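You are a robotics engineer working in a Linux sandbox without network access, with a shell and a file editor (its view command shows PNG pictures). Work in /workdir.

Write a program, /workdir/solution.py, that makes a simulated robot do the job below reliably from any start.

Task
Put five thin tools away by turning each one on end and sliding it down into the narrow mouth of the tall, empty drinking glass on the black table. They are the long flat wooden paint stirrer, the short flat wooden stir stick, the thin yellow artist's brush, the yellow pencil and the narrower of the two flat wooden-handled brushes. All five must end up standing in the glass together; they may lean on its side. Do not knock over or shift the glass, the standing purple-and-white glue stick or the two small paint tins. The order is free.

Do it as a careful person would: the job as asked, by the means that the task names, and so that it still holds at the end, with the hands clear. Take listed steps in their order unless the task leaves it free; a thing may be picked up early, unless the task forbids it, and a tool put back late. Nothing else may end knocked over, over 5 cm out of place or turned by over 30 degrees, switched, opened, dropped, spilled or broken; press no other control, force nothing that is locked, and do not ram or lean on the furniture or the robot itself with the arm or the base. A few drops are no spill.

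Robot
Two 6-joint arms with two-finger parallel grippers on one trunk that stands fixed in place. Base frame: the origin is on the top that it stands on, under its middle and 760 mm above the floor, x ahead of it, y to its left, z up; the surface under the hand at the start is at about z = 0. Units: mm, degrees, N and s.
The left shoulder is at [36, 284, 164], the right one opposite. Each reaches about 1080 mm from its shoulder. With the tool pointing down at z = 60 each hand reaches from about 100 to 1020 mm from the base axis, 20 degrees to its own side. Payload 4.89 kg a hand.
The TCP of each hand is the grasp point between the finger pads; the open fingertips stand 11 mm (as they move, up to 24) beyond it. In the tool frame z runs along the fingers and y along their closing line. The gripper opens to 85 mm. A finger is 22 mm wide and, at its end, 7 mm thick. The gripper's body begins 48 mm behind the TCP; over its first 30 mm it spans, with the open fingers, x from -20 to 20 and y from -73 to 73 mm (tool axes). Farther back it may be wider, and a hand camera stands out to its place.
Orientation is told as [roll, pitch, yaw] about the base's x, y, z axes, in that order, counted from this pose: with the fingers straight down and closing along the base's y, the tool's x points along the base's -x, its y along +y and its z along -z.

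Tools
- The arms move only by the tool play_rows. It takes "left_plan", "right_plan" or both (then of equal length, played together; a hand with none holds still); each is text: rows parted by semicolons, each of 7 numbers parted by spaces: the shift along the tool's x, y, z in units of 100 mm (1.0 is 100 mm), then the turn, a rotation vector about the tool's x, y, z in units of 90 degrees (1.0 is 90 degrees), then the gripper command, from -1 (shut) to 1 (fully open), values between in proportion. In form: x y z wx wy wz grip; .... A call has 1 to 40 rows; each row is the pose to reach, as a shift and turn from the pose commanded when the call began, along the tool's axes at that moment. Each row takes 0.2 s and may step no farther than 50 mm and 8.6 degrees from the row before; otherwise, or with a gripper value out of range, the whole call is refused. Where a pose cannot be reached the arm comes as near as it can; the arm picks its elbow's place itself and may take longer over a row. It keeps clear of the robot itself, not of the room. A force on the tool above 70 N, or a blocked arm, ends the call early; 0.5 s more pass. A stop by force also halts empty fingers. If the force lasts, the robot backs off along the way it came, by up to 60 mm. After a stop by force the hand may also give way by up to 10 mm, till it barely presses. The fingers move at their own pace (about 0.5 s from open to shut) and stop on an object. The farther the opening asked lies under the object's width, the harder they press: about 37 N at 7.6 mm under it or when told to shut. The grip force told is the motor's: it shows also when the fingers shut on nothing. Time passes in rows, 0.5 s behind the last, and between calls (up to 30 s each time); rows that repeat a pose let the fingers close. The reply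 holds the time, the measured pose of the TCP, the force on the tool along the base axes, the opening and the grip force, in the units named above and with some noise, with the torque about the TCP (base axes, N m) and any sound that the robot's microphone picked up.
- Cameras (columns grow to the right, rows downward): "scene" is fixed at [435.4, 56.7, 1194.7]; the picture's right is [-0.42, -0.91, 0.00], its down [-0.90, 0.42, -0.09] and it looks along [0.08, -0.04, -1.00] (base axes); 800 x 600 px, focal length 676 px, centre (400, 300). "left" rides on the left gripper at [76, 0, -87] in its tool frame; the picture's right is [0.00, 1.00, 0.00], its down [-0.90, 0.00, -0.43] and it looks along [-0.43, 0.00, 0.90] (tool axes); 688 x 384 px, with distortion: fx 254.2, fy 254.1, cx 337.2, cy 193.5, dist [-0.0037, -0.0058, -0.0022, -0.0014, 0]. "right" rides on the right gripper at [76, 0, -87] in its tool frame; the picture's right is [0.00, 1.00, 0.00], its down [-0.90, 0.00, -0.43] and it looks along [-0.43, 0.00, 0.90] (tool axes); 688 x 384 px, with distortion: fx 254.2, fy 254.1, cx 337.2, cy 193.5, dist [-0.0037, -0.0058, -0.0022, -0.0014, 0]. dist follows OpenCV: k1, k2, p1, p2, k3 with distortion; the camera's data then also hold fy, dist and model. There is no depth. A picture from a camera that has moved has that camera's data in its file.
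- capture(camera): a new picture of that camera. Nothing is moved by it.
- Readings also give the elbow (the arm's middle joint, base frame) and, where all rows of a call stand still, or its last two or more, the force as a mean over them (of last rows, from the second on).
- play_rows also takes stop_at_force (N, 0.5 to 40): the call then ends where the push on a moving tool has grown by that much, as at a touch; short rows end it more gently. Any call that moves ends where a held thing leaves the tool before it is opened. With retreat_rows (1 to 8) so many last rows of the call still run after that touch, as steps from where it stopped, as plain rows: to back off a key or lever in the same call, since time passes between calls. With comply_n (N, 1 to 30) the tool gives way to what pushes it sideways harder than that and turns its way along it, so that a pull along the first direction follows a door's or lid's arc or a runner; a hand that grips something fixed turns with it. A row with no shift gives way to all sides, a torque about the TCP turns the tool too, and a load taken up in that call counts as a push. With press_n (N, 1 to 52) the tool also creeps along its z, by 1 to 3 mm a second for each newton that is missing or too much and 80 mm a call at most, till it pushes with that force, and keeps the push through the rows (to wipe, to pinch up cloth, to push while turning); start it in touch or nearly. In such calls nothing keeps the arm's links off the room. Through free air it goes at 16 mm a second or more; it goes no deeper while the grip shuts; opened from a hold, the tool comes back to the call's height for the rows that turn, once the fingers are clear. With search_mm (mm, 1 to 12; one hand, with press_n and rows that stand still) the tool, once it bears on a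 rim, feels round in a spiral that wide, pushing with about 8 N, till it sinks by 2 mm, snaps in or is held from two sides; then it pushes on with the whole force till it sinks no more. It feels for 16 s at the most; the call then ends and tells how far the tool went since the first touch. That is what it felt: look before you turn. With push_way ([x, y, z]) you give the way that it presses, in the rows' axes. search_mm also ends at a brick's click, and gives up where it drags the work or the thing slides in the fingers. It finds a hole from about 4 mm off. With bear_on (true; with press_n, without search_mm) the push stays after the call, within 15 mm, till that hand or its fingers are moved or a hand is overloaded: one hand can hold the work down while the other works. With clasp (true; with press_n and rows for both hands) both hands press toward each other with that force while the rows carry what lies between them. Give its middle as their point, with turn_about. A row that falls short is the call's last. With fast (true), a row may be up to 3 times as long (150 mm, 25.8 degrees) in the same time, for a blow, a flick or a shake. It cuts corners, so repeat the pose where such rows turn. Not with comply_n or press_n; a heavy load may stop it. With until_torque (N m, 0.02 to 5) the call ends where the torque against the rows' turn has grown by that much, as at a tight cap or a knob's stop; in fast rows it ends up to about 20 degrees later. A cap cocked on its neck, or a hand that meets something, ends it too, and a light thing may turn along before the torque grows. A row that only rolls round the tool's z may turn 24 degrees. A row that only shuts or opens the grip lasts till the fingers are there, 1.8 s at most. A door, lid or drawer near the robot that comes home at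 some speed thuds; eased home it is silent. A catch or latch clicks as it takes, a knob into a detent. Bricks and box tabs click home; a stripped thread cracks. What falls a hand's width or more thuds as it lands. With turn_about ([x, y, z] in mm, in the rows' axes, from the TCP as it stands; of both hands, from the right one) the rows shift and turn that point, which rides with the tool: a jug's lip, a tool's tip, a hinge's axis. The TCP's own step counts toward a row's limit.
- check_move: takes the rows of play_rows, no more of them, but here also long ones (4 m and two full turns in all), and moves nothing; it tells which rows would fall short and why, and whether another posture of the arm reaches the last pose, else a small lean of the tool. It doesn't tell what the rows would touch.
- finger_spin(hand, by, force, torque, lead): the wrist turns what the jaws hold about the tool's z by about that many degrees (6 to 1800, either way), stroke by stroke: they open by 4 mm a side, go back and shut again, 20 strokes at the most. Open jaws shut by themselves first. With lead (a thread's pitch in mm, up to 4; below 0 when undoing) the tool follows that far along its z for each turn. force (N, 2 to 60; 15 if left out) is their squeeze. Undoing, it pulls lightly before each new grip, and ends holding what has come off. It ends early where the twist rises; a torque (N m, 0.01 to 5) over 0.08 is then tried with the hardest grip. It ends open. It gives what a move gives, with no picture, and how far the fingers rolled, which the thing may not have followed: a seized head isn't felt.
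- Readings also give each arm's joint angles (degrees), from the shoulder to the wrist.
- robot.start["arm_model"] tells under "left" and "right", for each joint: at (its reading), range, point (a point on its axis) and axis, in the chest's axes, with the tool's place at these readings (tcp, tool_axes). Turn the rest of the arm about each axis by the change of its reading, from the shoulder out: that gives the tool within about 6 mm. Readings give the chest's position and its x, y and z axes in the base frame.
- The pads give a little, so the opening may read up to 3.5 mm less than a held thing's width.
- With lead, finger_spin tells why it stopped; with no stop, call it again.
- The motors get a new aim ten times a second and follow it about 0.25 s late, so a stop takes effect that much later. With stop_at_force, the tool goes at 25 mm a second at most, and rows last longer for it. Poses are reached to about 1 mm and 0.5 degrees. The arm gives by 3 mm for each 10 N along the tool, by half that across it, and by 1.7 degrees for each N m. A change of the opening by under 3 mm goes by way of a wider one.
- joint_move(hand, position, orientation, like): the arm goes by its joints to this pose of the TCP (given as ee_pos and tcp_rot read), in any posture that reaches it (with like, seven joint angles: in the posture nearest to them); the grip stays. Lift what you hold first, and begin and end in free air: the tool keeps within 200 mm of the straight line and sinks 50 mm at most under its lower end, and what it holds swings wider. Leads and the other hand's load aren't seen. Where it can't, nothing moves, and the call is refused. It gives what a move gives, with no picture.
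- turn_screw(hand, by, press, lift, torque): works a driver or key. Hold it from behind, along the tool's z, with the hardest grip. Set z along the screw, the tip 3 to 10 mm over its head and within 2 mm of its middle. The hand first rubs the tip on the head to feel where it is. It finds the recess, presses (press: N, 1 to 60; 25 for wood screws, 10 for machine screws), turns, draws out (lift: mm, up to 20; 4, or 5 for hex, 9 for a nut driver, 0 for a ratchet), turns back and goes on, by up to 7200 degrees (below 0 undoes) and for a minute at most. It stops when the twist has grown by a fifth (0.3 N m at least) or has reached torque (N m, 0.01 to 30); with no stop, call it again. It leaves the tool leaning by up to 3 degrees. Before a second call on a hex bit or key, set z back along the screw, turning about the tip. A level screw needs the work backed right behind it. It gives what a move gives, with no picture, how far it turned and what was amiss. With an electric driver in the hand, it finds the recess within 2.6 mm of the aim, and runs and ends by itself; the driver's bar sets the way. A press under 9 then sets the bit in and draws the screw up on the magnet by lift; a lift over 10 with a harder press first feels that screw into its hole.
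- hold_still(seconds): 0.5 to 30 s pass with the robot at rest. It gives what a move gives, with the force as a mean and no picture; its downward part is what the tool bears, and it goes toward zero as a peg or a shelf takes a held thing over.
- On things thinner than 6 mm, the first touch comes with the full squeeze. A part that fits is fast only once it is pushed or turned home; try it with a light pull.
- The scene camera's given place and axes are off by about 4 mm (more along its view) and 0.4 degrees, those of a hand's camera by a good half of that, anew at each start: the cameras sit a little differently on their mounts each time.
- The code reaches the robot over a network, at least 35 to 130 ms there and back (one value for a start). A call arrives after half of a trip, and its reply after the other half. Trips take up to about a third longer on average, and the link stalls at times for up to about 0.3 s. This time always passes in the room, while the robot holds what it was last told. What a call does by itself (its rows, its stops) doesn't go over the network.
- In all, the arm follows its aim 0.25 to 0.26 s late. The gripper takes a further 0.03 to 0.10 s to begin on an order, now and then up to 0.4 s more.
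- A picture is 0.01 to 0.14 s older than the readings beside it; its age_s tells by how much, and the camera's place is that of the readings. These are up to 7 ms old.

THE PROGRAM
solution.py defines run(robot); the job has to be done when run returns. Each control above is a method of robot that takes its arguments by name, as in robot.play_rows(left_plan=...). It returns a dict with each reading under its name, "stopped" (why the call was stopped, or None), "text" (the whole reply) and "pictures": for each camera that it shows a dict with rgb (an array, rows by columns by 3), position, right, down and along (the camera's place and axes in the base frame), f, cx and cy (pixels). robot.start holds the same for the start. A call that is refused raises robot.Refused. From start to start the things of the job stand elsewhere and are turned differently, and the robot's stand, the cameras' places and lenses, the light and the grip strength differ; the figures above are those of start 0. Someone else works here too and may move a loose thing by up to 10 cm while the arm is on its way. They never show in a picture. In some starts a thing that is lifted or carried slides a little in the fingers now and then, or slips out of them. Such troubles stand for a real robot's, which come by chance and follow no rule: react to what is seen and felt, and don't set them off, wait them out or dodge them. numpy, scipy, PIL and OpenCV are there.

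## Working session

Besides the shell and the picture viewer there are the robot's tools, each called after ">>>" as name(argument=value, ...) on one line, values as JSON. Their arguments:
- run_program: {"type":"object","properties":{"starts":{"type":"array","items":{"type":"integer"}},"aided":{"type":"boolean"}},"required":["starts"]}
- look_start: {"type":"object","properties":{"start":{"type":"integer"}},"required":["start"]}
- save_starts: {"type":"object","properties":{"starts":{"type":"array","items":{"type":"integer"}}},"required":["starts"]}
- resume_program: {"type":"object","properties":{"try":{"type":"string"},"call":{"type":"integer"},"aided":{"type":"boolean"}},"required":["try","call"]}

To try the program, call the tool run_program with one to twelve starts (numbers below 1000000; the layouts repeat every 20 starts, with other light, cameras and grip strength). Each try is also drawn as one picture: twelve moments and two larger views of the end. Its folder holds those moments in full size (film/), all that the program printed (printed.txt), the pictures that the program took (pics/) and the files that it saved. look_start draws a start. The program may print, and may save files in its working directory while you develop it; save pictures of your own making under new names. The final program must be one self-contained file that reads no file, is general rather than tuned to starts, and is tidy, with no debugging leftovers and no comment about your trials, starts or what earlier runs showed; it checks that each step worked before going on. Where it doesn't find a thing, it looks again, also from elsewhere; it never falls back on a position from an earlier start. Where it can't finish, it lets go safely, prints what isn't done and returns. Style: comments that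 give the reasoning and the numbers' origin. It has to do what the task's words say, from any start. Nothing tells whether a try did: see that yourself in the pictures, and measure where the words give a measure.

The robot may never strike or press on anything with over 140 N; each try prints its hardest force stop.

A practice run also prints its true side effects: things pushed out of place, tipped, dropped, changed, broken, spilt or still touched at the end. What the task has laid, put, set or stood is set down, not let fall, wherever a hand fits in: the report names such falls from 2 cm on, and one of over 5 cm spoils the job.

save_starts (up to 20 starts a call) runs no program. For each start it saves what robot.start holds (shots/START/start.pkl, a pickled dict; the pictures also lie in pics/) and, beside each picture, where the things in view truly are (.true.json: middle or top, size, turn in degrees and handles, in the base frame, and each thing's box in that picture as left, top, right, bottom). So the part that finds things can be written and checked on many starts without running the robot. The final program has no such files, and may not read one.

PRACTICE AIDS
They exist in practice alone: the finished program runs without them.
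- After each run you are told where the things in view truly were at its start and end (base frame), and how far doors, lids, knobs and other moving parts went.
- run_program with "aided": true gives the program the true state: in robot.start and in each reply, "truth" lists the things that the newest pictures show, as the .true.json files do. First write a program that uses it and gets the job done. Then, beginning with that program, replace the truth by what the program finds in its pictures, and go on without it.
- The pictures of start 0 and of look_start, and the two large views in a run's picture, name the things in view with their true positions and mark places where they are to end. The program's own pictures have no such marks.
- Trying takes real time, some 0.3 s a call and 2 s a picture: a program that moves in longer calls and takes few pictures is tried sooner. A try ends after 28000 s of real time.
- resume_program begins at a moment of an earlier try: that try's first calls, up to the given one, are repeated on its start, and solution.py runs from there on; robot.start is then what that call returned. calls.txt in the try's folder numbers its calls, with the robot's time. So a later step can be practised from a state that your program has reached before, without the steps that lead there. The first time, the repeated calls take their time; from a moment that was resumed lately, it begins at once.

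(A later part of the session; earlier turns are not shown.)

>>> run_program(starts=[5,7,8,9,10,11,12,13,14,15,16,17], aided=true)

```text
start 5: the program ran to its end; ended at 661 s after 234 calls; force stops 0; side effects: none; picture: runs/007_start5/film.png
truly, at the start (base frame, mm): wooden paint paddle middle [450.0, 280.0, 74.0], turned -90.0 degrees; tall glass middle [563.0, 265.0, 75.0], turned 159.0 degrees; round display stand middle [554.0, -116.0, 34.0], turned -90.0 degrees; yellow artist brush middle [325.0, -114.0, 42.0], turned 0.0 degrees; pencil middle [783.0, 171.0, 4.0], turned 10.0 degrees; narrow chip brush middle [332.0, -138.0, 46.0], turned -6.0 degrees; wooden stir stick middle [780.0, 100.0, 73.0], turned -90.0 degrees; glue stick middle [931.0, 179.0, 49.0], turned 122.0 degrees; pearl paint flip lid middle [535.0, -218.0, 159.0], turned to -0.0 degrees (shut 0.0, open 150.0); gold paint flip lid middle [561.0, -172.0, 159.0], turned to -0.0 degrees (shut 0.0, open 150.0); brown jar lid middle [611.0, -90.0, 185.0], turned -89.0 degrees; black bottle cap middle [536.0, -218.0, 148.0], turned -86.0 degrees; black bottle cap middle [561.0, -172.0, 148.0], turned -98.0 degrees; silver glitter paint flip lid middle [539.0, -38.0, 159.0], turned to -0.0 degrees (shut 0.0, open 150.0); silver paint flip lid middle [580.0, -235.0, 159.0], turned to -0.0 degrees (shut 0.0, open 150.0); gold glitter paint flip lid middle [515.0, -7.0, 159.0], turned to -0.0 degrees (shut 0.0, open 150.0)
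truly, at the end (base frame, mm): wooden paint paddle middle [544.0, 276.0, 139.0], turned -20.0 degrees; tall glass middle [563.0, 265.0, 75.0], turned 159.0 degrees; round display stand middle [554.0, -116.0, 34.0], turned -90.0 degrees; yellow artist brush middle [557.0, 246.0, 103.0], turned -73.0 degrees; pencil middle [578.0, 277.0, 100.0], turned -13.0 degrees; narrow chip brush middle [577.0, 258.0, 111.0], turned -32.0 degrees; glue stick middle [931.0, 179.0, 49.0], turned 122.0 degrees; rinsing jar middle [450.0, -580.0, 58.0], turned -90.0 degrees; old picture on canvas middle [315.0, 535.0, 9.0], turned -90.0 degrees; pearl paint flip lid middle [535.0, -218.0, 159.0], turned to -0.0 degrees (shut 0.0, open 150.0); black bottle cap middle [536.0, -218.0, 148.0], turned -86.0 degrees; silver paint flip lid middle [580.0, -235.0, 159.0], turned to -0.0 degrees (shut 0.0, open 150.0); black bottle cap middle [580.0, -235.0, 148.0], turned -70.0 degrees; white rag middle [368.0, -301.0, 10.0]; small white canvas middle [250.0, -625.0, 9.0], turned -90.0 degrees; small enamel tin middle [450.0, 280.0, 36.0], turned -90.0 degrees
truly, parts that move: pearl paint flip lid turns from 0 (shut) to 150 (open) degrees: -0 at the start, -0 to -0 on the way, -0 at the end; gold paint flip lid turns from 0 (shut) to 150 (open) degrees: -0 at the start, -0 to -0 on the way, -0 at the end; silver glitter paint flip lid turns from 0 (shut) to 150 (open) degrees: -0 at the start, -0 to -0 on the way, -0 at the end; silver paint flip lid turns from 0 (shut) to 150 (open) degrees: -0 at the start, -0 to -0 on the way, -0 at the end; gold glitter paint flip lid turns from 0 (shut) to 150 (open) degrees: -0 at the start, -0 to -0 on the way, -0 at the end
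pencil: the fingers did not close on it
all five tools stand in the glass

start 7: the program did not end by itself; ended at 80 s after 34 calls; force stops 0; side effects: none; picture: runs/007_start7/film.png
truly, at the start (base frame, mm): wooden paint paddle middle [500.0, 230.0, 74.0], turned -90.0 degrees; tall glass middle [613.0, 192.0, 75.0], turned 106.0 degrees; round display stand middle [604.0, -166.0, 34.0], turned -90.0 degrees; yellow artist brush middle [375.0, -164.0, 42.0], turned 0.0 degrees; pencil middle [758.0, 252.0, 4.0], turned 138.0 degrees; narrow chip brush middle [382.0, -188.0, 46.0], turned -6.0 degrees; wooden stir stick middle [830.0, 50.0, 73.0], turned -90.0 degrees; glue stick middle [885.0, 173.0, 49.0], turned 131.0 degrees; gold glitter paint flip lid middle [565.0, -57.0, 159.0], turned to -0.0 degrees (shut 0.0, open 150.0); silver glitter paint flip lid middle [589.0, -88.0, 159.0], turned to -0.0 degrees (shut 0.0, open 150.0); black bottle cap middle [565.0, -57.0, 148.0], turned -93.0 degrees; black bottle cap middle [589.0, -88.0, 148.0], turned -76.0 degrees; brown jar lid middle [661.0, -140.0, 185.0], turned -89.0 degrees; gold paint flip lid middle [611.0, -222.0, 159.0], turned to -0.0 degrees (shut 0.0, open 150.0); pearl paint flip lid middle [585.0, -268.0, 159.0], turned to -0.0 degrees (shut 0.0, open 150.0); black bottle cap middle [611.0, -222.0, 148.0], turned -98.0 degrees
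truly, at the end (base frame, mm): wooden paint paddle middle [500.0, 230.0, 74.0], turned -90.0 degrees; tall glass middle [613.0, 192.0, 75.0], turned 106.0 degrees; round display stand middle [604.0, -166.0, 34.0], turned -90.0 degrees; yellow artist brush middle [375.0, -164.0, 42.0], turned 0.0 degrees; pencil middle [758.0, 252.0, 4.0], turned 138.0 degrees; narrow chip brush middle [382.0, -188.0, 46.0], turned -6.0 degrees; wooden stir stick middle [830.0, 50.0, 73.0], turned -90.0 degrees; glue stick middle [885.0, 173.0, 49.0], turned 131.0 degrees; small enamel tin middle [500.0, 230.0, 36.0], turned -90.0 degrees; gold paint cup middle [585.0, 370.0, 22.0], turned -90.0 degrees; glitter paint cup middle [685.0, 400.0, 22.0], turned -90.0 degrees; gold glitter paint flip lid middle [565.0, -57.0, 159.0], turned to -0.0 degrees (shut 0.0, open 150.0); black bottle cap middle [565.0, -57.0, 148.0], turned -93.0 degrees; small enamel tin middle [830.0, 50.0, 36.0], turned -90.0 degrees; gold glitter paint bottle middle [565.0, -57.0, 107.0], turned -93.0 degrees; silver glitter paint flip lid middle [589.0, -88.0, 159.0], turned to -0.0 degrees (shut 0.0, open 150.0)
truly, parts that move: gold glitter paint flip lid turns from 0 (shut) to 150 (open) degrees: -0 at the start, -0 to -0 on the way, -0 at the end; silver glitter paint flip lid turns from 0 (shut) to 150 (open) degrees: -0 at the start, -0 to -0 on the way, -0 at the end; gold paint flip lid turns from 0 (shut) to 150 (open) degrees: -0 at the start, -0 to -0 on the way, -0 at the end; pearl paint flip lid turns from 0 (shut) to 150 (open) degrees: -0 at the start, -0 to -0 on the way, -0 at the end; silver paint flip lid turns from 0 (shut) to 150 (open) degrees: -0 at the start, -0 to -0 on the way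, -0 at the end

start 8: the program ran to its end; ended at 613 s after 225 calls; force stops 0; side effects: none; picture: runs/007_start8/film.png
truly, at the start (base frame, mm): wooden paint paddle middle [450.0, 230.0, 74.0], turned -90.0 degrees; tall glass middle [561.0, 231.0, 75.0], turned -147.0 degrees; round display stand middle [554.0, -166.0, 34.0], turned -90.0 degrees; yellow artist brush middle [325.0, -164.0, 42.0], turned 0.0 degrees; pencil middle [661.0, 154.0, 4.0], turned 78.0 degrees; narrow chip brush middle [332.0, -188.0, 46.0], turned -6.0 degrees; wooden stir stick middle [780.0, 50.0, 73.0], turned -90.0 degrees; glue stick middle [827.0, 254.0, 49.0], turned 41.0 degrees; brown jar lid middle [611.0, -140.0, 185.0], turned -89.0 degrees; gold paint flip lid middle [561.0, -222.0, 159.0], turned to -0.0 degrees (shut 0.0, open 150.0); silver glitter paint flip lid middle [539.0, -88.0, 159.0], turned to -0.0 degrees (shut 0.0, open 150.0); pearl paint flip lid middle [535.0, -268.0, 159.0], turned to -0.0 degrees (shut 0.0, open 150.0); gold glitter paint flip lid middle [515.0, -57.0, 159.0], turned to -0.0 degrees (shut 0.0, open 150.0); black bottle cap middle [561.0, -222.0, 148.0], turned -98.0 degrees; black bottle cap middle [539.0, -88.0, 148.0], turned -76.0 degrees; black bottle cap middle [536.0, -268.0, 148.0], turned -86.0 degrees
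truly, at the end (base frame, mm): wooden paint paddle middle [542.0, 243.0, 139.0], turned -23.0 degrees; tall glass middle [561.0, 231.0, 75.0], turned -147.0 degrees; round display stand middle [554.0, -166.0, 34.0], turned -90.0 degrees; yellow artist brush middle [555.0, 212.0, 103.0], turned -67.0 degrees; pencil middle [572.0, 249.0, 100.0], turned -152.0 degrees; narrow chip brush middle [575.0, 224.0, 111.0], turned -29.0 degrees; glue stick middle [827.0, 254.0, 49.0], turned 41.0 degrees; pearl paint flip lid middle [535.0, -268.0, 159.0], turned to -0.0 degrees (shut 0.0, open 150.0); black bottle cap middle [536.0, -268.0, 148.0], turned -86.0 degrees; old picture on canvas middle [315.0, 485.0, 9.0], turned -90.0 degrees; silver paint flip lid middle [580.0, -285.0, 159.0], turned to -0.0 degrees (shut 0.0, open 150.0); black bottle cap middle [580.0, -285.0, 148.0], turned -70.0 degrees; rinsing jar middle [450.0, -630.0, 58.0], turned -90.0 degrees; white rag middle [368.0, -351.0, 10.0]; pearl paint bottle middle [536.0, -268.0, 107.0], turned -86.0 degrees; gold paint flip lid middle [561.0, -222.0, 159.0], turned to -0.0 degrees (shut 0.0, open 150.0)
truly, parts that move: gold paint flip lid turns from 0 (shut) to 150 (open) degrees: -0 at the start, -0 to -0 on the way, -0 at the end; silver glitter paint flip lid turns from 0 (shut) to 150 (open) degrees: -0 at the start, -0 to -0 on the way, -0 at the end; pearl paint flip lid turns from 0 (shut) to 150 (open) degrees: -0 at the start, -0 to -0 on the way, -0 at the end; gold glitter paint flip lid turns from 0 (shut) to 150 (open) degrees: -0 at the start, -0 to -0 on the way, -0 at the end; silver paint flip lid turns from 0 (shut) to 150 (open) degrees: -0 at the start, -0 to -0 on the way, -0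 at the end
all five tools stand in the glass

start 9: the program ran to its end; ended at 584 s after 226 calls; force stops 0; side effects: none; picture: runs/007_start9/film.png
truly, at the start (base frame, mm): wooden paint paddle middle [500.0, 230.0, 74.0], turned -90.0 degrees; tall glass middle [614.0, 234.0, 75.0], turned -53.0 degrees; round display stand middle [604.0, -166.0, 34.0], turned -90.0 degrees; yellow artist brush middle [375.0, -164.0, 42.0], turned 0.0 degrees; pencil middle [753.0, 190.0, 4.0], turned -133.0 degrees; narrow chip brush middle [382.0, -188.0, 46.0], turned -6.0 degrees; wooden stir stick middle [830.0, 50.0, 73.0], turned -90.0 degrees; glue stick middle [974.0, 188.0, 49.0], turned 21.0 degrees; gold glitter paint flip lid middle [565.0, -57.0, 159.0], turned to -0.0 degrees (shut 0.0, open 150.0); silver glitter paint flip lid middle [589.0, -88.0, 159.0], turned to -0.0 degrees (shut 0.0, open 150.0); black bottle cap middle [565.0, -57.0, 148.0], turned -93.0 degrees; black bottle cap middle [589.0, -88.0, 148.0], turned -76.0 degrees; brown jar lid middle [661.0, -140.0, 185.0], turned -89.0 degrees; gold paint flip lid middle [611.0, -222.0, 159.0], turned to -0.0 degrees (shut 0.0, open 150.0); black bottle cap middle [611.0, -222.0, 148.0], turned -98.0 degrees; pearl paint flip lid middle [585.0, -268.0, 159.0], turned to -0.0 degrees (shut 0.0, open 150.0)
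truly, at the end (base frame, mm): wooden paint paddle middle [595.0, 245.0, 139.0], turned -35.0 degrees; tall glass middle [614.0, 234.0, 75.0], turned -53.0 degrees; round display stand middle [604.0, -166.0, 34.0], turned -90.0 degrees; yellow artist brush middle [608.0, 215.0, 104.0], turned -79.0 degrees; pencil middle [627.0, 251.0, 100.0], turned -150.0 degrees; narrow chip brush middle [628.0, 226.0, 111.0], turned -35.0 degrees; wooden stir stick middle [634.0, 225.0, 89.0], turned -180.0 degrees; glue stick middle [974.0, 188.0, 49.0], turned 21.0 degrees; old picture on canvas middle [365.0, 485.0, 9.0], turned -90.0 degrees; pearl paint flip lid middle [585.0, -268.0, 159.0], turned to -0.0 degrees (shut 0.0, open 150.0); black bottle cap middle [586.0, -268.0, 148.0], turned -86.0 degrees; white rag middle [418.0, -351.0, 10.0]; rinsing jar middle [500.0, -630.0, 58.0], turned -90.0 degrees; wide chip brush middle [383.0, -234.0, 42.0], turned -10.0 degrees; silver paint flip lid middle [630.0, -285.0, 159.0], turned to -0.0 degrees (shut 0.0, open 150.0); black bottle cap middle [630.0, -285.0, 148.0], turned -70.0 degrees
truly, parts that move: gold glitter paint flip lid turns from 0 (shut) to 150 (open) degrees: -0 at the start, -0 to -0 on the way, -0 at the end; silver glitter paint flip lid turns from 0 (shut) to 150 (open) degrees: -0 at the start, -0 to -0 on the way, -0 at the end; gold paint flip lid turns from 0 (shut) to 150 (open) degrees: -0 at the start, -0 to -0 on the way, -0 at the end; pearl paint flip lid turns from 0 (shut) to 150 (open) degrees: -0 at the start, -0 to -0 on the way, -0 at the end; silver paint flip lid turns from 0 (shut) to 150 (open) degrees: -0 at the start, -0 to -0 on the way, -0 at the end
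all five tools stand in the glass

start 10: the program ran to its end; ended at 625 s after 219 calls; force stops 0; side effects: none; picture: runs/007_start10/film.png
truly, at the start (base frame, mm): wooden paint paddle middle [500.0, 230.0, 74.0], turned -90.0 degrees; tall glass middle [591.0, 214.0, 75.0], turned 76.0 degrees; round display stand middle [604.0, -166.0, 34.0], turned -90.0 degrees; yellow artist brush middle [375.0, -164.0, 42.0], turned 0.0 degrees; pencil middle [931.0, 103.0, 4.0], turned -81.0 degrees; narrow chip brush middle [382.0, -188.0, 46.0], turned -6.0 degrees; wooden stir stick middle [830.0, 50.0, 73.0], turned -90.0 degrees; glue stick middle [1040.0, 225.0, 49.0], turned -146.0 degrees; brown jar lid middle [661.0, -140.0, 185.0], turned -89.0 degrees; gold paint flip lid middle [611.0, -222.0, 159.0], turned to -0.0 degrees (shut 0.0, open 150.0); silver glitter paint flip lid middle [589.0, -88.0, 159.0], turned to -0.0 degrees (shut 0.0, open 150.0); pearl paint flip lid middle [585.0, -268.0, 159.0], turned to -0.0 degrees (shut 0.0, open 150.0); black bottle cap middle [611.0, -222.0, 148.0], turned -98.0 degrees; gold glitter paint flip lid middle [565.0, -57.0, 159.0], turned to -0.0 degrees (shut 0.0, open 150.0); black bottle cap middle [589.0, -88.0, 148.0], turned -76.0 degrees; black bottle cap middle [586.0, -268.0, 148.0], turned -86.0 degrees
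truly, at the end (base frame, mm): wooden paint paddle middle [572.0, 226.0, 139.0], turned -34.0 degrees; tall glass middle [591.0, 214.0, 75.0], turned 76.0 degrees; round display stand middle [604.0, -166.0, 34.0], turned -90.0 degrees; yellow artist brush middle [582.0, 195.0, 104.0], turned -74.0 degrees; pencil middle [607.0, 225.0, 99.0], turned 166.0 degrees; narrow chip brush middle [604.0, 206.0, 111.0], turned -30.0 degrees; glue stick middle [1040.0, 225.0, 49.0], turned -146.0 degrees; old picture on canvas middle [365.0, 485.0, 9.0], turned -90.0 degrees; pearl paint flip lid middle [585.0, -268.0, 159.0], turned to -0.0 degrees (shut 0.0, open 150.0); black bottle cap middle [586.0, -268.0, 148.0], turned -86.0 degrees; white rag middle [418.0, -351.0, 10.0]; rinsing jar middle [500.0, -630.0, 58.0], turned -90.0 degrees; silver paint flip lid middle [630.0, -285.0, 159.0], turned to -0.0 degrees (shut 0.0, open 150.0); wide chip brush middle [386.0, -232.0, 43.0], turned -10.0 degrees; black bottle cap middle [630.0, -285.0, 148.0], turned -70.0 degrees; pearl paint bottle middle [586.0, -268.0, 107.0], turned -86.0 degrees
truly, parts that move: gold paint flip lid turns from 0 (shut) to 150 (open) degrees: -0 at the start, -0 to -0 on the way, -0 at the end; silver glitter paint flip lid turns from 0 (shut) to 150 (open) degrees: -0 at the start, -0 to -0 on the way, -0 at the end; pearl paint flip lid turns from 0 (shut) to 150 (open) degrees: -0 at the start, -0 to -0 on the way, -0 at the end; gold glitter paint flip lid turns from 0 (shut) to 150 (open) degrees: -0 at the start, -0 to -0 on the way, -0 at the end; silver paint flip lid turns from 0 (shut) to 150 (open) degrees: -0 at the start, -0 to -0 on the way, -0 at the end
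all five tools stand in the glass

start 11: the program did not end by itself; ended at 96 s after 34 calls; force stops 0; side effects: none; picture: runs/007_start11/film.png
truly, at the start (base frame, mm): wooden paint paddle middle [500.0, 230.0, 74.0], turned -90.0 degrees; tall glass middle [580.0, 120.0, 75.0], turned -90.0 degrees; round display stand middle [604.0, -166.0, 34.0], turned -90.0 degrees; yellow artist brush middle [375.0, -164.0, 42.0], turned 0.0 degrees; pencil middle [666.0, 230.0, 4.0], turned -1.0 degrees; narrow chip brush middle [382.0, -188.0, 46.0], turned -6.0 degrees; wooden stir stick middle [830.0, 50.0, 73.0], turned -90.0 degrees; glue stick middle [960.0, 182.0, 49.0], turned 96.0 degrees; gold glitter paint flip lid middle [565.0, -57.0, 159.0], turned to -0.0 degrees (shut 0.0, open 150.0); silver glitter paint flip lid middle [589.0, -88.0, 159.0], turned to -0.0 degrees (shut 0.0, open 150.0); black bottle cap middle [565.0, -57.0, 148.0], turned -93.0 degrees; black bottle cap middle [589.0, -88.0, 148.0], turned -76.0 degrees; brown jar lid middle [661.0, -140.0, 185.0], turned -89.0 degrees; gold paint flip lid middle [611.0, -222.0, 159.0], turned to -0.0 degrees (shut 0.0, open 150.0); black bottle cap middle [611.0, -222.0, 148.0], turned -98.0 degrees; pearl paint flip lid middle [585.0, -268.0, 159.0], turned to -0.0 degrees (shut 0.0, open 150.0)
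truly, at the end (base frame, mm): wooden paint paddle middle [500.0, 230.0, 74.0], turned -90.0 degrees; tall glass middle [580.0, 120.0, 75.0], turned -90.0 degrees; round display stand middle [604.0, -166.0, 34.0], turned -90.0 degrees; yellow artist brush middle [375.0, -164.0, 42.0], turned 0.0 degrees; pencil middle [666.0, 230.0, 4.0], turned -1.0 degrees; narrow chip brush middle [382.0, -188.0, 46.0], turned -6.0 degrees; wooden stir stick middle [830.0, 50.0, 73.0], turned -90.0 degrees; glue stick middle [960.0, 182.0, 49.0], turned 96.0 degrees; gold glitter paint flip lid middle [565.0, -57.0, 159.0], turned to -0.0 degrees (shut 0.0, open 150.0); black bottle cap middle [565.0, -57.0, 148.0], turned -93.0 degrees; small enamel tin middle [500.0, 230.0, 36.0], turned -90.0 degrees; gold glitter paint bottle middle [565.0, -57.0, 107.0], turned -93.0 degrees; silver glitter paint flip lid middle [589.0, -88.0, 159.0], turned to -0.0 degrees (shut 0.0, open 150.0); black bottle cap middle [589.0, -88.0, 148.0], turned -76.0 degrees; silver glitter paint bottle middle [589.0, -88.0, 107.0], turned -76.0 degrees; small enamel tin middle [830.0, 50.0, 36.0], turned -90.0 degrees
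truly, parts that move: gold glitter paint flip lid turns from 0 (shut) to 150 (open) degrees: -0 at the start, -0 to -0 on the way, -0 at the end; silver glitter paint flip lid turns from 0 (shut) to 150 (open) degrees: -0 at the start, -0 to -0 on the way, -0 at the end; gold paint flip lid turns from 0 (shut) to 150 (open) degrees: -0 at the start, -0 to -0 on the way, -0 at the end; pearl paint flip lid turns from 0 (shut) to 150 (open) degrees: -0 at the start, -0 to -0 on the way, -0 at the end; silver paint flip lid turns from 0 (shut) to 150 (open) degrees: -0 at the start, -0 to -0 on the way, -0 at the end

start 12: the simulator could not run this start; take another

start 13: the program ran to its end; ended at 286 s after 64 calls; force stops 0; side effects: none; picture: runs/007_start13/film.png
truly, at the start (base frame, mm): wooden paint paddle middle [500.0, 230.0, 74.0], turned -90.0 degrees; tall glass middle [613.0, 76.0, 75.0], turned 130.0 degrees; round display stand middle [604.0, -166.0, 34.0], turned -90.0 degrees; yellow artist brush middle [375.0, -164.0, 42.0], turned 0.0 degrees; pencil middle [822.0, 230.0, 4.0], turned -62.0 degrees; narrow chip brush middle [382.0, -188.0, 46.0], turned -6.0 degrees; wooden stir stick middle [830.0, 50.0, 73.0], turned -90.0 degrees; glue stick middle [967.0, 96.0, 49.0], turned 153.0 degrees; pearl paint flip lid middle [585.0, -268.0, 159.0], turned to -0.0 degrees (shut 0.0, open 150.0); gold paint flip lid middle [611.0, -222.0, 159.0], turned to -0.0 degrees (shut 0.0, open 150.0); black bottle cap middle [586.0, -268.0, 148.0], turned -86.0 degrees; black bottle cap middle [611.0, -222.0, 148.0], turned -98.0 degrees; brown jar lid middle [661.0, -140.0, 185.0], turned -89.0 degrees; silver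 paint flip lid middle [630.0, -285.0, 159.0], turned to -0.0 degrees (shut 0.0, open 150.0); black bottle cap middle [630.0, -285.0, 148.0], turned -70.0 degrees; silver glitter paint flip lid middle [589.0, -88.0, 159.0], turned to -0.0 degrees (shut 0.0, open 150.0)
truly, at the end (base frame, mm): wooden paint paddle middle [500.0, 230.0, 74.0], turned -90.0 degrees; tall glass middle [613.0, 76.0, 75.0], turned 130.0 degrees; round display stand middle [604.0, -166.0, 34.0], turned -90.0 degrees; yellow artist brush middle [375.0, -164.0, 42.0], turned 0.0 degrees; pencil middle [822.0, 230.0, 4.0], turned -62.0 degrees; narrow chip brush middle [382.0, -188.0, 46.0], turned -6.0 degrees; wooden stir stick middle [765.0, -35.0, 1.0], turned -35.0 degrees; glue stick middle [967.0, 96.0, 49.0], turned 153.0 degrees; old picture on canvas middle [365.0, 485.0, 9.0], turned -90.0 degrees; pearl paint flip lid middle [585.0, -268.0, 159.0], turned to -0.0 degrees (shut 0.0, open 150.0); black bottle cap middle [586.0, -268.0, 148.0], turned -86.0 degrees; white rag middle [418.0, -351.0, 10.0]; rinsing jar middle [500.0, -630.0, 58.0], turned -90.0 degrees; wide chip brush middle [386.0, -232.0, 43.0], turned -10.0 degrees; silver paint flip lid middle [630.0, -285.0, 159.0], turned to -0.0 degrees (shut 0.0, open 150.0); black bottle cap middle [630.0, -285.0, 148.0], turned -70.0 degrees
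truly, parts that move: pearl paint flip lid turns from 0 (shut) to 150 (open) degrees: -0 at the start, -0 to -0 on the way, -0 at the end; gold paint flip lid turns from 0 (shut) to 150 (open) degrees: -0 at the start, -0 to -0 on the way, -0 at the end; silver paint flip lid turns from 0 (shut) to 150 (open) degrees: -0 at the start, -0 to -0 on the way, -0 at the end; silver glitter paint flip lid turns from 0 (shut) to 150 (open) degrees: -0 at the start, -0 to -0 on the way, -0 at the end; gold glitter paint flip lid turns from 0 (shut) to 150 (open) degrees: -0 at the start, -0 to -0 on the way, -0 at the end
stir stick: the right arm was stopped on its way
stir stick: there is no free place to lay it down
stir stick: there is no free place to lay it down
narrow brush: there is no free place to lay it down
narrow brush: there is no free place to lay it down
narrow brush: there is no free place to lay it down
artist's brush: there is no free place to lay it down
artist's brush: there is no free place to lay it down
artist's brush: there is no free place to lay it down
pencil: there is no free place to lay it down
pencil: there is no free place to lay it down
pencil: there is no free place to lay it down
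paint stirrer: there is no free place to lay it down
paint stirrer: there is no free place to lay it down
paint stirrer: there is no free place to lay it down
stir stick: there is no free place to lay it down
stir stick: there is no free place to lay it down
stir stick: there is no free place to lay it down
narrow brush: there is no free place to lay it down
narrow brush: there is no free place to lay it down
narrow brush: there is no free place to lay it down
artist's brush: there is no free place to lay it down
artist's brush: there is no free place to lay it down
artist's brush: there is no free place to lay it down
pencil: there is no free place to lay it down
pencil: there is no free place to lay it down
pencil: there is no free place to lay it down
paint stirrer: there is no free place to lay it down
paint stirrer: there is no free place to lay it down
paint stirrer: there is no free place to lay it down
stopped: there is no free place to lay it down
not in the glass: stir stick, narrow brush, artist's brush, pencil, paint stirrer

start 14: the simulator could not run this start; take another

start 15: the program ran to its end; ended at 1066 s after 376 calls; force stops 0; side effects: none; picture: runs/007_start15/film.png
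truly, at the start (base frame, mm): wooden paint paddle middle [500.0, 180.0, 74.0], turned -90.0 degrees; tall glass middle [581.0, 56.0, 75.0], turned 86.0 degrees; round display stand middle [604.0, -216.0, 34.0], turned -90.0 degrees; yellow artist brush middle [375.0, -214.0, 42.0], turned 0.0 degrees; pencil middle [785.0, 232.0, 4.0], turned -173.0 degrees; narrow chip brush middle [382.0, -238.0, 46.0], turned -6.0 degrees; wooden stir stick middle [830.0, 0.0, 73.0], turned -90.0 degrees; glue stick middle [1077.0, 215.0, 49.0], turned -95.0 degrees; brown jar lid middle [661.0, -190.0, 185.0], turned -89.0 degrees; silver glitter paint flip lid middle [589.0, -138.0, 159.0], turned to -0.0 degrees (shut 0.0, open 150.0); gold glitter paint flip lid middle [565.0, -107.0, 159.0], turned to -0.0 degrees (shut 0.0, open 150.0); black bottle cap middle [589.0, -138.0, 148.0], turned -76.0 degrees; black bottle cap middle [565.0, -107.0, 148.0], turned -93.0 degrees; gold paint flip lid middle [611.0, -272.0, 159.0], turned to -0.0 degrees (shut 0.0, open 150.0); black bottle cap middle [611.0, -272.0, 148.0], turned -98.0 degrees; pearl paint flip lid middle [585.0, -318.0, 159.0], turned to -0.0 degrees (shut 0.0, open 150.0)
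truly, at the end (base frame, mm): wooden paint paddle middle [561.0, 66.0, 139.0], turned -17.0 degrees; tall glass middle [581.0, 56.0, 75.0], turned 86.0 degrees; round display stand middle [604.0, -216.0, 34.0], turned -90.0 degrees; yellow artist brush middle [579.0, 37.0, 103.0], turned -49.0 degrees; pencil middle [598.0, 67.0, 100.0], turned 167.0 degrees; narrow chip brush middle [594.0, 48.0, 111.0], turned -29.0 degrees; wooden stir stick middle [634.0, 9.0, 1.0], turned -145.0 degrees; glue stick middle [1077.0, 215.0, 49.0], turned -95.0 degrees; pearl paint flip lid middle [585.0, -318.0, 159.0], turned to -0.0 degrees (shut 0.0, open 150.0); black bottle cap middle [585.0, -318.0, 148.0], turned -86.0 degrees; old picture on canvas middle [365.0, 435.0, 9.0], turned -90.0 degrees; wide chip brush middle [383.0, -283.0, 42.0], turned -10.0 degrees; white rag middle [418.0, -401.0, 10.0]; silver paint flip lid middle [630.0, -335.0, 159.0], turned to -0.0 degrees (shut 0.0, open 150.0); black bottle cap middle [630.0, -335.0, 148.0], turned -70.0 degrees; gold paint flip lid middle [611.0, -272.0, 159.0], turned to -0.0 degrees (shut 0.0, open 150.0)
truly, parts that move: silver glitter paint flip lid turns from 0 (shut) to 150 (open) degrees: -0 at the start, -0 to -0 on the way, -0 at the end; gold glitter paint flip lid turns from 0 (shut) to 150 (open) degrees: -0 at the start, -0 to -0 on the way, -0 at the end; gold paint flip lid turns from 0 (shut) to 150 (open) degrees: -0 at the start, -0 to -0 on the way, -0 at the end; pearl paint flip lid turns from 0 (shut) to 150 (open) degrees: -0 at the start, -0 to -0 on the way, -0 at the end; silver paint flip lid turns from 0 (shut) to 150 (open) degrees: -0 at the start, -0 to -0 on the way, -0 at the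 end
stir stick: the left arm was stopped on its way
stir stick: the fingers did not close on it
stir stick: the fingers did not close on it
pencil: the left arm was stopped on its way
paint stirrer: the left arm was stopped on its way
stir stick: the fingers find no room to take it
stir stick: the fingers find no room to take it
stir stick: there is no free place to lay it down
narrow brush: there is no free place to lay it down
narrow brush: there is no free place to lay it down
narrow brush: there is no free place to lay it down
artist's brush: there is no free place to lay it down
artist's brush: there is no free place to lay it down
artist's brush: there is no free place to lay it down
pencil: there is no free place to lay it down
pencil: there is no free place to lay it down
pencil: there is no free place to lay it down
paint stirrer: there is no free place to lay it down
paint stirrer: there is no free place to lay it down
paint stirrer: there is no free place to lay it down
stopped: there is no free place to lay it down
not in the glass: stir stick

start 16: the program ran to its end; ended at 622 s after 223 calls; force stops 0; side effects: none; picture: runs/007_start16/film.png
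truly, at the start (base frame, mm): wooden paint paddle middle [500.0, 230.0, 74.0], turned -90.0 degrees; tall glass middle [585.0, 113.0, 75.0], turned -10.0 degrees; round display stand middle [604.0, -166.0, 34.0], turned -90.0 degrees; yellow artist brush middle [375.0, -164.0, 42.0], turned 0.0 degrees; pencil middle [793.0, 174.0, 4.0], turned -42.0 degrees; narrow chip brush middle [382.0, -188.0, 46.0], turned -6.0 degrees; wooden stir stick middle [830.0, 50.0, 73.0], turned -90.0 degrees; glue stick middle [1071.0, 230.0, 49.0], turned 17.0 degrees; small enamel tin middle [500.0, 230.0, 36.0], turned -90.0 degrees; pearl paint flip lid middle [585.0, -268.0, 159.0], turned to -0.0 degrees (shut 0.0, open 150.0); gold paint flip lid middle [611.0, -222.0, 159.0], turned to -0.0 degrees (shut 0.0, open 150.0); black bottle cap middle [586.0, -268.0, 148.0], turned -86.0 degrees; silver glitter paint flip lid middle [589.0, -88.0, 159.0], turned to -0.0 degrees (shut 0.0, open 150.0); gold glitter paint flip lid middle [565.0, -57.0, 159.0], turned to -0.0 degrees (shut 0.0, open 150.0); black bottle cap middle [611.0, -222.0, 148.0], turned -98.0 degrees; brown jar lid middle [661.0, -140.0, 185.0], turned -89.0 degrees
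truly, at the end (base frame, mm): wooden paint paddle middle [566.0, 124.0, 139.0], turned -21.0 degrees; tall glass middle [585.0, 113.0, 75.0], turned -10.0 degrees; round display stand middle [604.0, -166.0, 34.0], turned -90.0 degrees; yellow artist brush middle [583.0, 95.0, 103.0], turned -53.0 degrees; pencil middle [601.0, 125.0, 99.0], turned 163.0 degrees; narrow chip brush middle [599.0, 106.0, 111.0], turned -34.0 degrees; glue stick middle [1071.0, 230.0, 49.0], turned 17.0 degrees; old picture on canvas middle [365.0, 485.0, 9.0], turned -90.0 degrees; pearl paint flip lid middle [585.0, -268.0, 159.0], turned to -0.0 degrees (shut 0.0, open 150.0); black bottle cap middle [586.0, -268.0, 148.0], turned -86.0 degrees; white rag middle [418.0, -351.0, 10.0]; rinsing jar middle [500.0, -630.0, 58.0], turned -90.0 degrees; wide chip brush middle [382.0, -234.0, 42.0], turned -10.0 degrees; silver paint flip lid middle [630.0, -285.0, 159.0], turned to -0.0 degrees (shut 0.0, open 150.0); black bottle cap middle [630.0, -285.0, 148.0], turned -70.0 degrees; pearl paint bottle middle [586.0, -268.0, 107.0], turned -86.0 degrees
truly, parts that move: pearl paint flip lid turns from 0 (shut) to 150 (open) degrees: -0 at the start, -0 to -0 on the way, -0 at the end; gold paint flip lid turns from 0 (shut) to 150 (open) degrees: -0 at the start, -0 to -0 on the way, -0 at the end; silver glitter paint flip lid turns from 0 (shut) to 150 (open) degrees: -0 at the start, -0 to -0 on the way, -0 at the end; gold glitter paint flip lid turns from 0 (shut) to 150 (open) degrees: -0 at the start, -0 to -0 on the way, -0 at the end; silver paint flip lid turns from 0 (shut) to 150 (open) degrees: -0 at the start, -0 to -0 on the way, -0 at the end
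all five tools stand in the glass

start 17: the program ran to its end; ended at 588 s after 210 calls; force stops 0; side effects: none; picture: runs/007_start17/film.png
truly, at the start (base frame, mm): wooden paint paddle middle [500.0, 180.0, 74.0], turned -90.0 degrees; tall glass middle [580.0, 70.0, 75.0], turned -90.0 degrees; round display stand middle [604.0, -216.0, 34.0], turned -90.0 degrees; yellow artist brush middle [375.0, -214.0, 42.0], turned 0.0 degrees; pencil middle [741.0, 110.0, 4.0], turned -89.0 degrees; narrow chip brush middle [382.0, -238.0, 46.0], turned -6.0 degrees; wooden stir stick middle [830.0, 0.0, 73.0], turned -90.0 degrees; glue stick middle [986.0, 141.0, 49.0], turned -1.0 degrees; gold glitter paint flip lid middle [565.0, -107.0, 159.0], turned to -0.0 degrees (shut 0.0, open 150.0); silver glitter paint flip lid middle [589.0, -138.0, 159.0], turned to -0.0 degrees (shut 0.0, open 150.0); black bottle cap middle [565.0, -107.0, 148.0], turned -93.0 degrees; black bottle cap middle [589.0, -138.0, 148.0], turned -76.0 degrees; brown jar lid middle [661.0, -190.0, 185.0], turned -89.0 degrees; gold paint flip lid middle [611.0, -272.0, 159.0], turned to -0.0 degrees (shut 0.0, open 150.0); pearl paint flip lid middle [585.0, -318.0, 159.0], turned to -0.0 degrees (shut 0.0, open 150.0); black bottle cap middle [611.0, -272.0, 148.0], turned -98.0 degrees
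truly, at the end (base frame, mm): wooden paint paddle middle [561.0, 81.0, 139.0], turned -19.0 degrees; tall glass middle [580.0, 70.0, 75.0], turned -90.0 degrees; round display stand middle [604.0, -216.0, 34.0], turned -90.0 degrees; yellow artist brush middle [577.0, 51.0, 103.0], turned -60.0 degrees; pencil middle [597.0, 81.0, 99.0], turned 165.0 degrees; narrow chip brush middle [593.0, 62.0, 111.0], turned -30.0 degrees; glue stick middle [986.0, 141.0, 49.0], turned -1.0 degrees; pearl paint flip lid middle [585.0, -318.0, 159.0], turned to -0.0 degrees (shut 0.0, open 150.0); black bottle cap middle [586.0, -318.0, 148.0], turned -86.0 degrees; old picture on canvas middle [365.0, 435.0, 9.0], turned -90.0 degrees; wide chip brush middle [383.0, -284.0, 42.0], turned -9.0 degrees; white rag middle [418.0, -401.0, 10.0]; silver paint flip lid middle [630.0, -335.0, 159.0], turned to -0.0 degrees (shut 0.0, open 150.0); black bottle cap middle [630.0, -335.0, 148.0], turned -70.0 degrees; gold paint flip lid middle [611.0, -272.0, 159.0], turned to -0.0 degrees (shut 0.0, open 150.0); pearl paint bottle middle [586.0, -318.0, 107.0], turned -86.0 degrees
truly, parts that move: gold glitter paint flip lid turns from 0 (shut) to 150 (open) degrees: -0 at the start, -0 to -0 on the way, -0 at the end; silver glitter paint flip lid turns from 0 (shut) to 150 (open) degrees: -0 at the start, -0 to -0 on the way, -0 at the end; gold paint flip lid turns from 0 (shut) to 150 (open) degrees: -0 at the start, -0 to -0 on the way, -0 at the end; pearl paint flip lid turns from 0 (shut) to 150 (open) degrees: -0 at the start, -0 to -0 on the way, -0 at the end; silver paint flip lid turns from 0 (shut) to 150 (open) degrees: -0 at the start, -0 to -0 on the way, -0 at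 the end
all five tools stand in the glass
```

```bash
cd /workdir; tail -qn1 runs/007*/log.txt; grep -H SETBACK runs/007*/log.txt
```

```text
 625.2 real 1696.0187282562256 cpu 115.491516473
  96.0 glass [580.17 119.91] 0.4524717330932617
  81.4 spot stir stick 0.7 False mid [829.8   0.3  72.9] yaw -90.1 tilt 0.2  || true [830.0, 0.0, 73.0] -90.0 0
 285.9 real 1864.5563917160034 cpu 809.48698429
  65.0 calibrated [ 0.93  0.24  5.52  0.16  1.74 -0.42] [-0.23 -0.87  0.93  0.38  0.1  -0.83]
1065.7 real 2718.4283385276794 cpu 604.755263397
 621.9 real 1815.161826133728 cpu 112.717006612
 587.7 real 1757.6777029037476 cpu 114.808255142
 661.0 real 1809.2391271591187 cpu 124.095838076
  79.7 spot artist's brush 0.51 False mid [ 375.2 -163.7   44.1] yaw 0.5 tilt 28.4  || true [375.0, -164.0, 42.0] 0.0 26
 613.0 real 1750.252534866333 cpu 125.090300086
 584.5 real 1692.0982782840729 cpu 112.604295096
runs/007_start13/log.txt: 232.4 SETBACK the right arm was stopped on its way
runs/007_start13/log.txt: 236.6 SETBACK there is no free place to lay it down
runs/007_start13/log.txt: 236.6 SETBACK there is no free place to lay it down
runs/007_start13/log.txt: 236.6 SETBACK there is no free place to lay it down
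runs/007_start13/log.txt: 236.6 SETBACK there is no free place to lay it down
runs/007_start13/log.txt: 236.6 SETBACK there is no free place to lay it down
runs/007_start13/log.txt: 236.6 SETBACK there is no free place to lay it down
runs/007_start13/log.txt: 236.6 SETBACK there is no free place to lay it down
runs/007_start13/log.txt: 236.6 SETBACK there is no free place to lay it down
runs/007_start13/log.txt: 236.6 SETBACK there is no free place to lay it down
runs/007_start13/log.txt: 236.6 SETBACK there is no free place to lay it down
runs/007_start13/log.txt: 236.6 SETBACK there is no free place to lay it down
runs/007_start13/log.txt: 236.6 SETBACK there is no free place to lay it down
runs/007_start13/log.txt: 236.6 SETBACK there is no free place to lay it down
runs/007_start13/log.txt: 236.6 SETBACK there is no free place to lay it down
runs/007_start13/log.txt: 236.6 SETBACK there is no free place to lay it down
runs/007_start13/log.txt: 236.6 SETBACK there is no free place to lay it down
runs/007_start13/log.txt: 236.6 SETBACK there is no free place to lay it down
runs/007_start13/log.txt: 236.6 SETBACK there is no free place to lay it down
runs/007_start13/log.txt: 236.6 SETBACK there is no free place to lay it down
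runs/007_start13/log.txt: 236.6 SETBACK there is no free place to lay it down
runs/007_start13/log.txt: 236.6 SETBACK there is no free place to lay it down
runs/007_start13/log.txt: 236.6 SETBACK there is no free place to lay it down
runs/007_start13/log.txt: 236.6 SETBACK there is no free place to lay it down
runs/007_start13/log.txt: 236.6 SETBACK there is no free place to lay it down
runs/007_start13/log.txt: 236.6 SETBACK there is no free place to lay it down
runs/007_start13/log.txt: 236.6 SETBACK there is no free place to lay it down
runs/007_start13/log.txt: 236.6 SETBACK there is no free place to lay it down
runs/007_start13/log.txt: 236.6 SETBACK there is no free place to lay it down
runs/007_start13/log.txt: 236.6 SETBACK there is no free place to lay it down
runs/007_start15/log.txt: 174.7 SETBACK the left arm was stopped on its way
runs/007_start15/log.txt: 243.3 SETBACK the fingers did not close on it
runs/007_start15/log.txt: 274.3 SETBACK the fingers did not close on it
runs/007_start15/log.txt: 506.0 SETBACK the left arm was stopped on its way
runs/007_start15/log.txt: 680.3 SETBACK the left arm was stopped on its way
runs/007_start15/log.txt: 839.4 SETBACK the fingers find no room to take it
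runs/007_start15/log.txt: 850.1 SETBACK the fingers find no room to take it
runs/007_start15/log.txt: 881.9 SETBACK there is no free place to lay it down
runs/007_start15/log.txt: 913.5 SETBACK there is no free place to lay it down
runs/007_start15/log.txt: 944.8 SETBACK there is no free place to lay it down
runs/007_start15/log.txt: 976.2 SETBACK there is no free place to lay it down
runs/007_start15/log.txt:1007.6 SETBACK there is no free place to lay it down
runs/007_start15/log.txt:1007.6 SETBACK there is no free place to lay it down
runs/007_start15/log.txt:1007.6 SETBACK there is no free place to lay it down
runs/007_start15/log.txt:1007.6 SETBACK there is no free place to lay it down
runs/007_start15/log.txt:1007.6 SETBACK there is no free place to lay it down
runs/007_start15/log.txt:1007.6 SETBACK there is no free place to lay it down
runs/007_start15/log.txt:1007.6 SETBACK there is no free place to lay it down
runs/007_start15/log.txt:1007.6 SETBACK there is no free place to lay it down
runs/007_start15/log.txt:1007.6 SETBACK there is no free place to lay it down
runs/007_start5/log.txt: 485.1 SETBACK the fingers did not close on it
```

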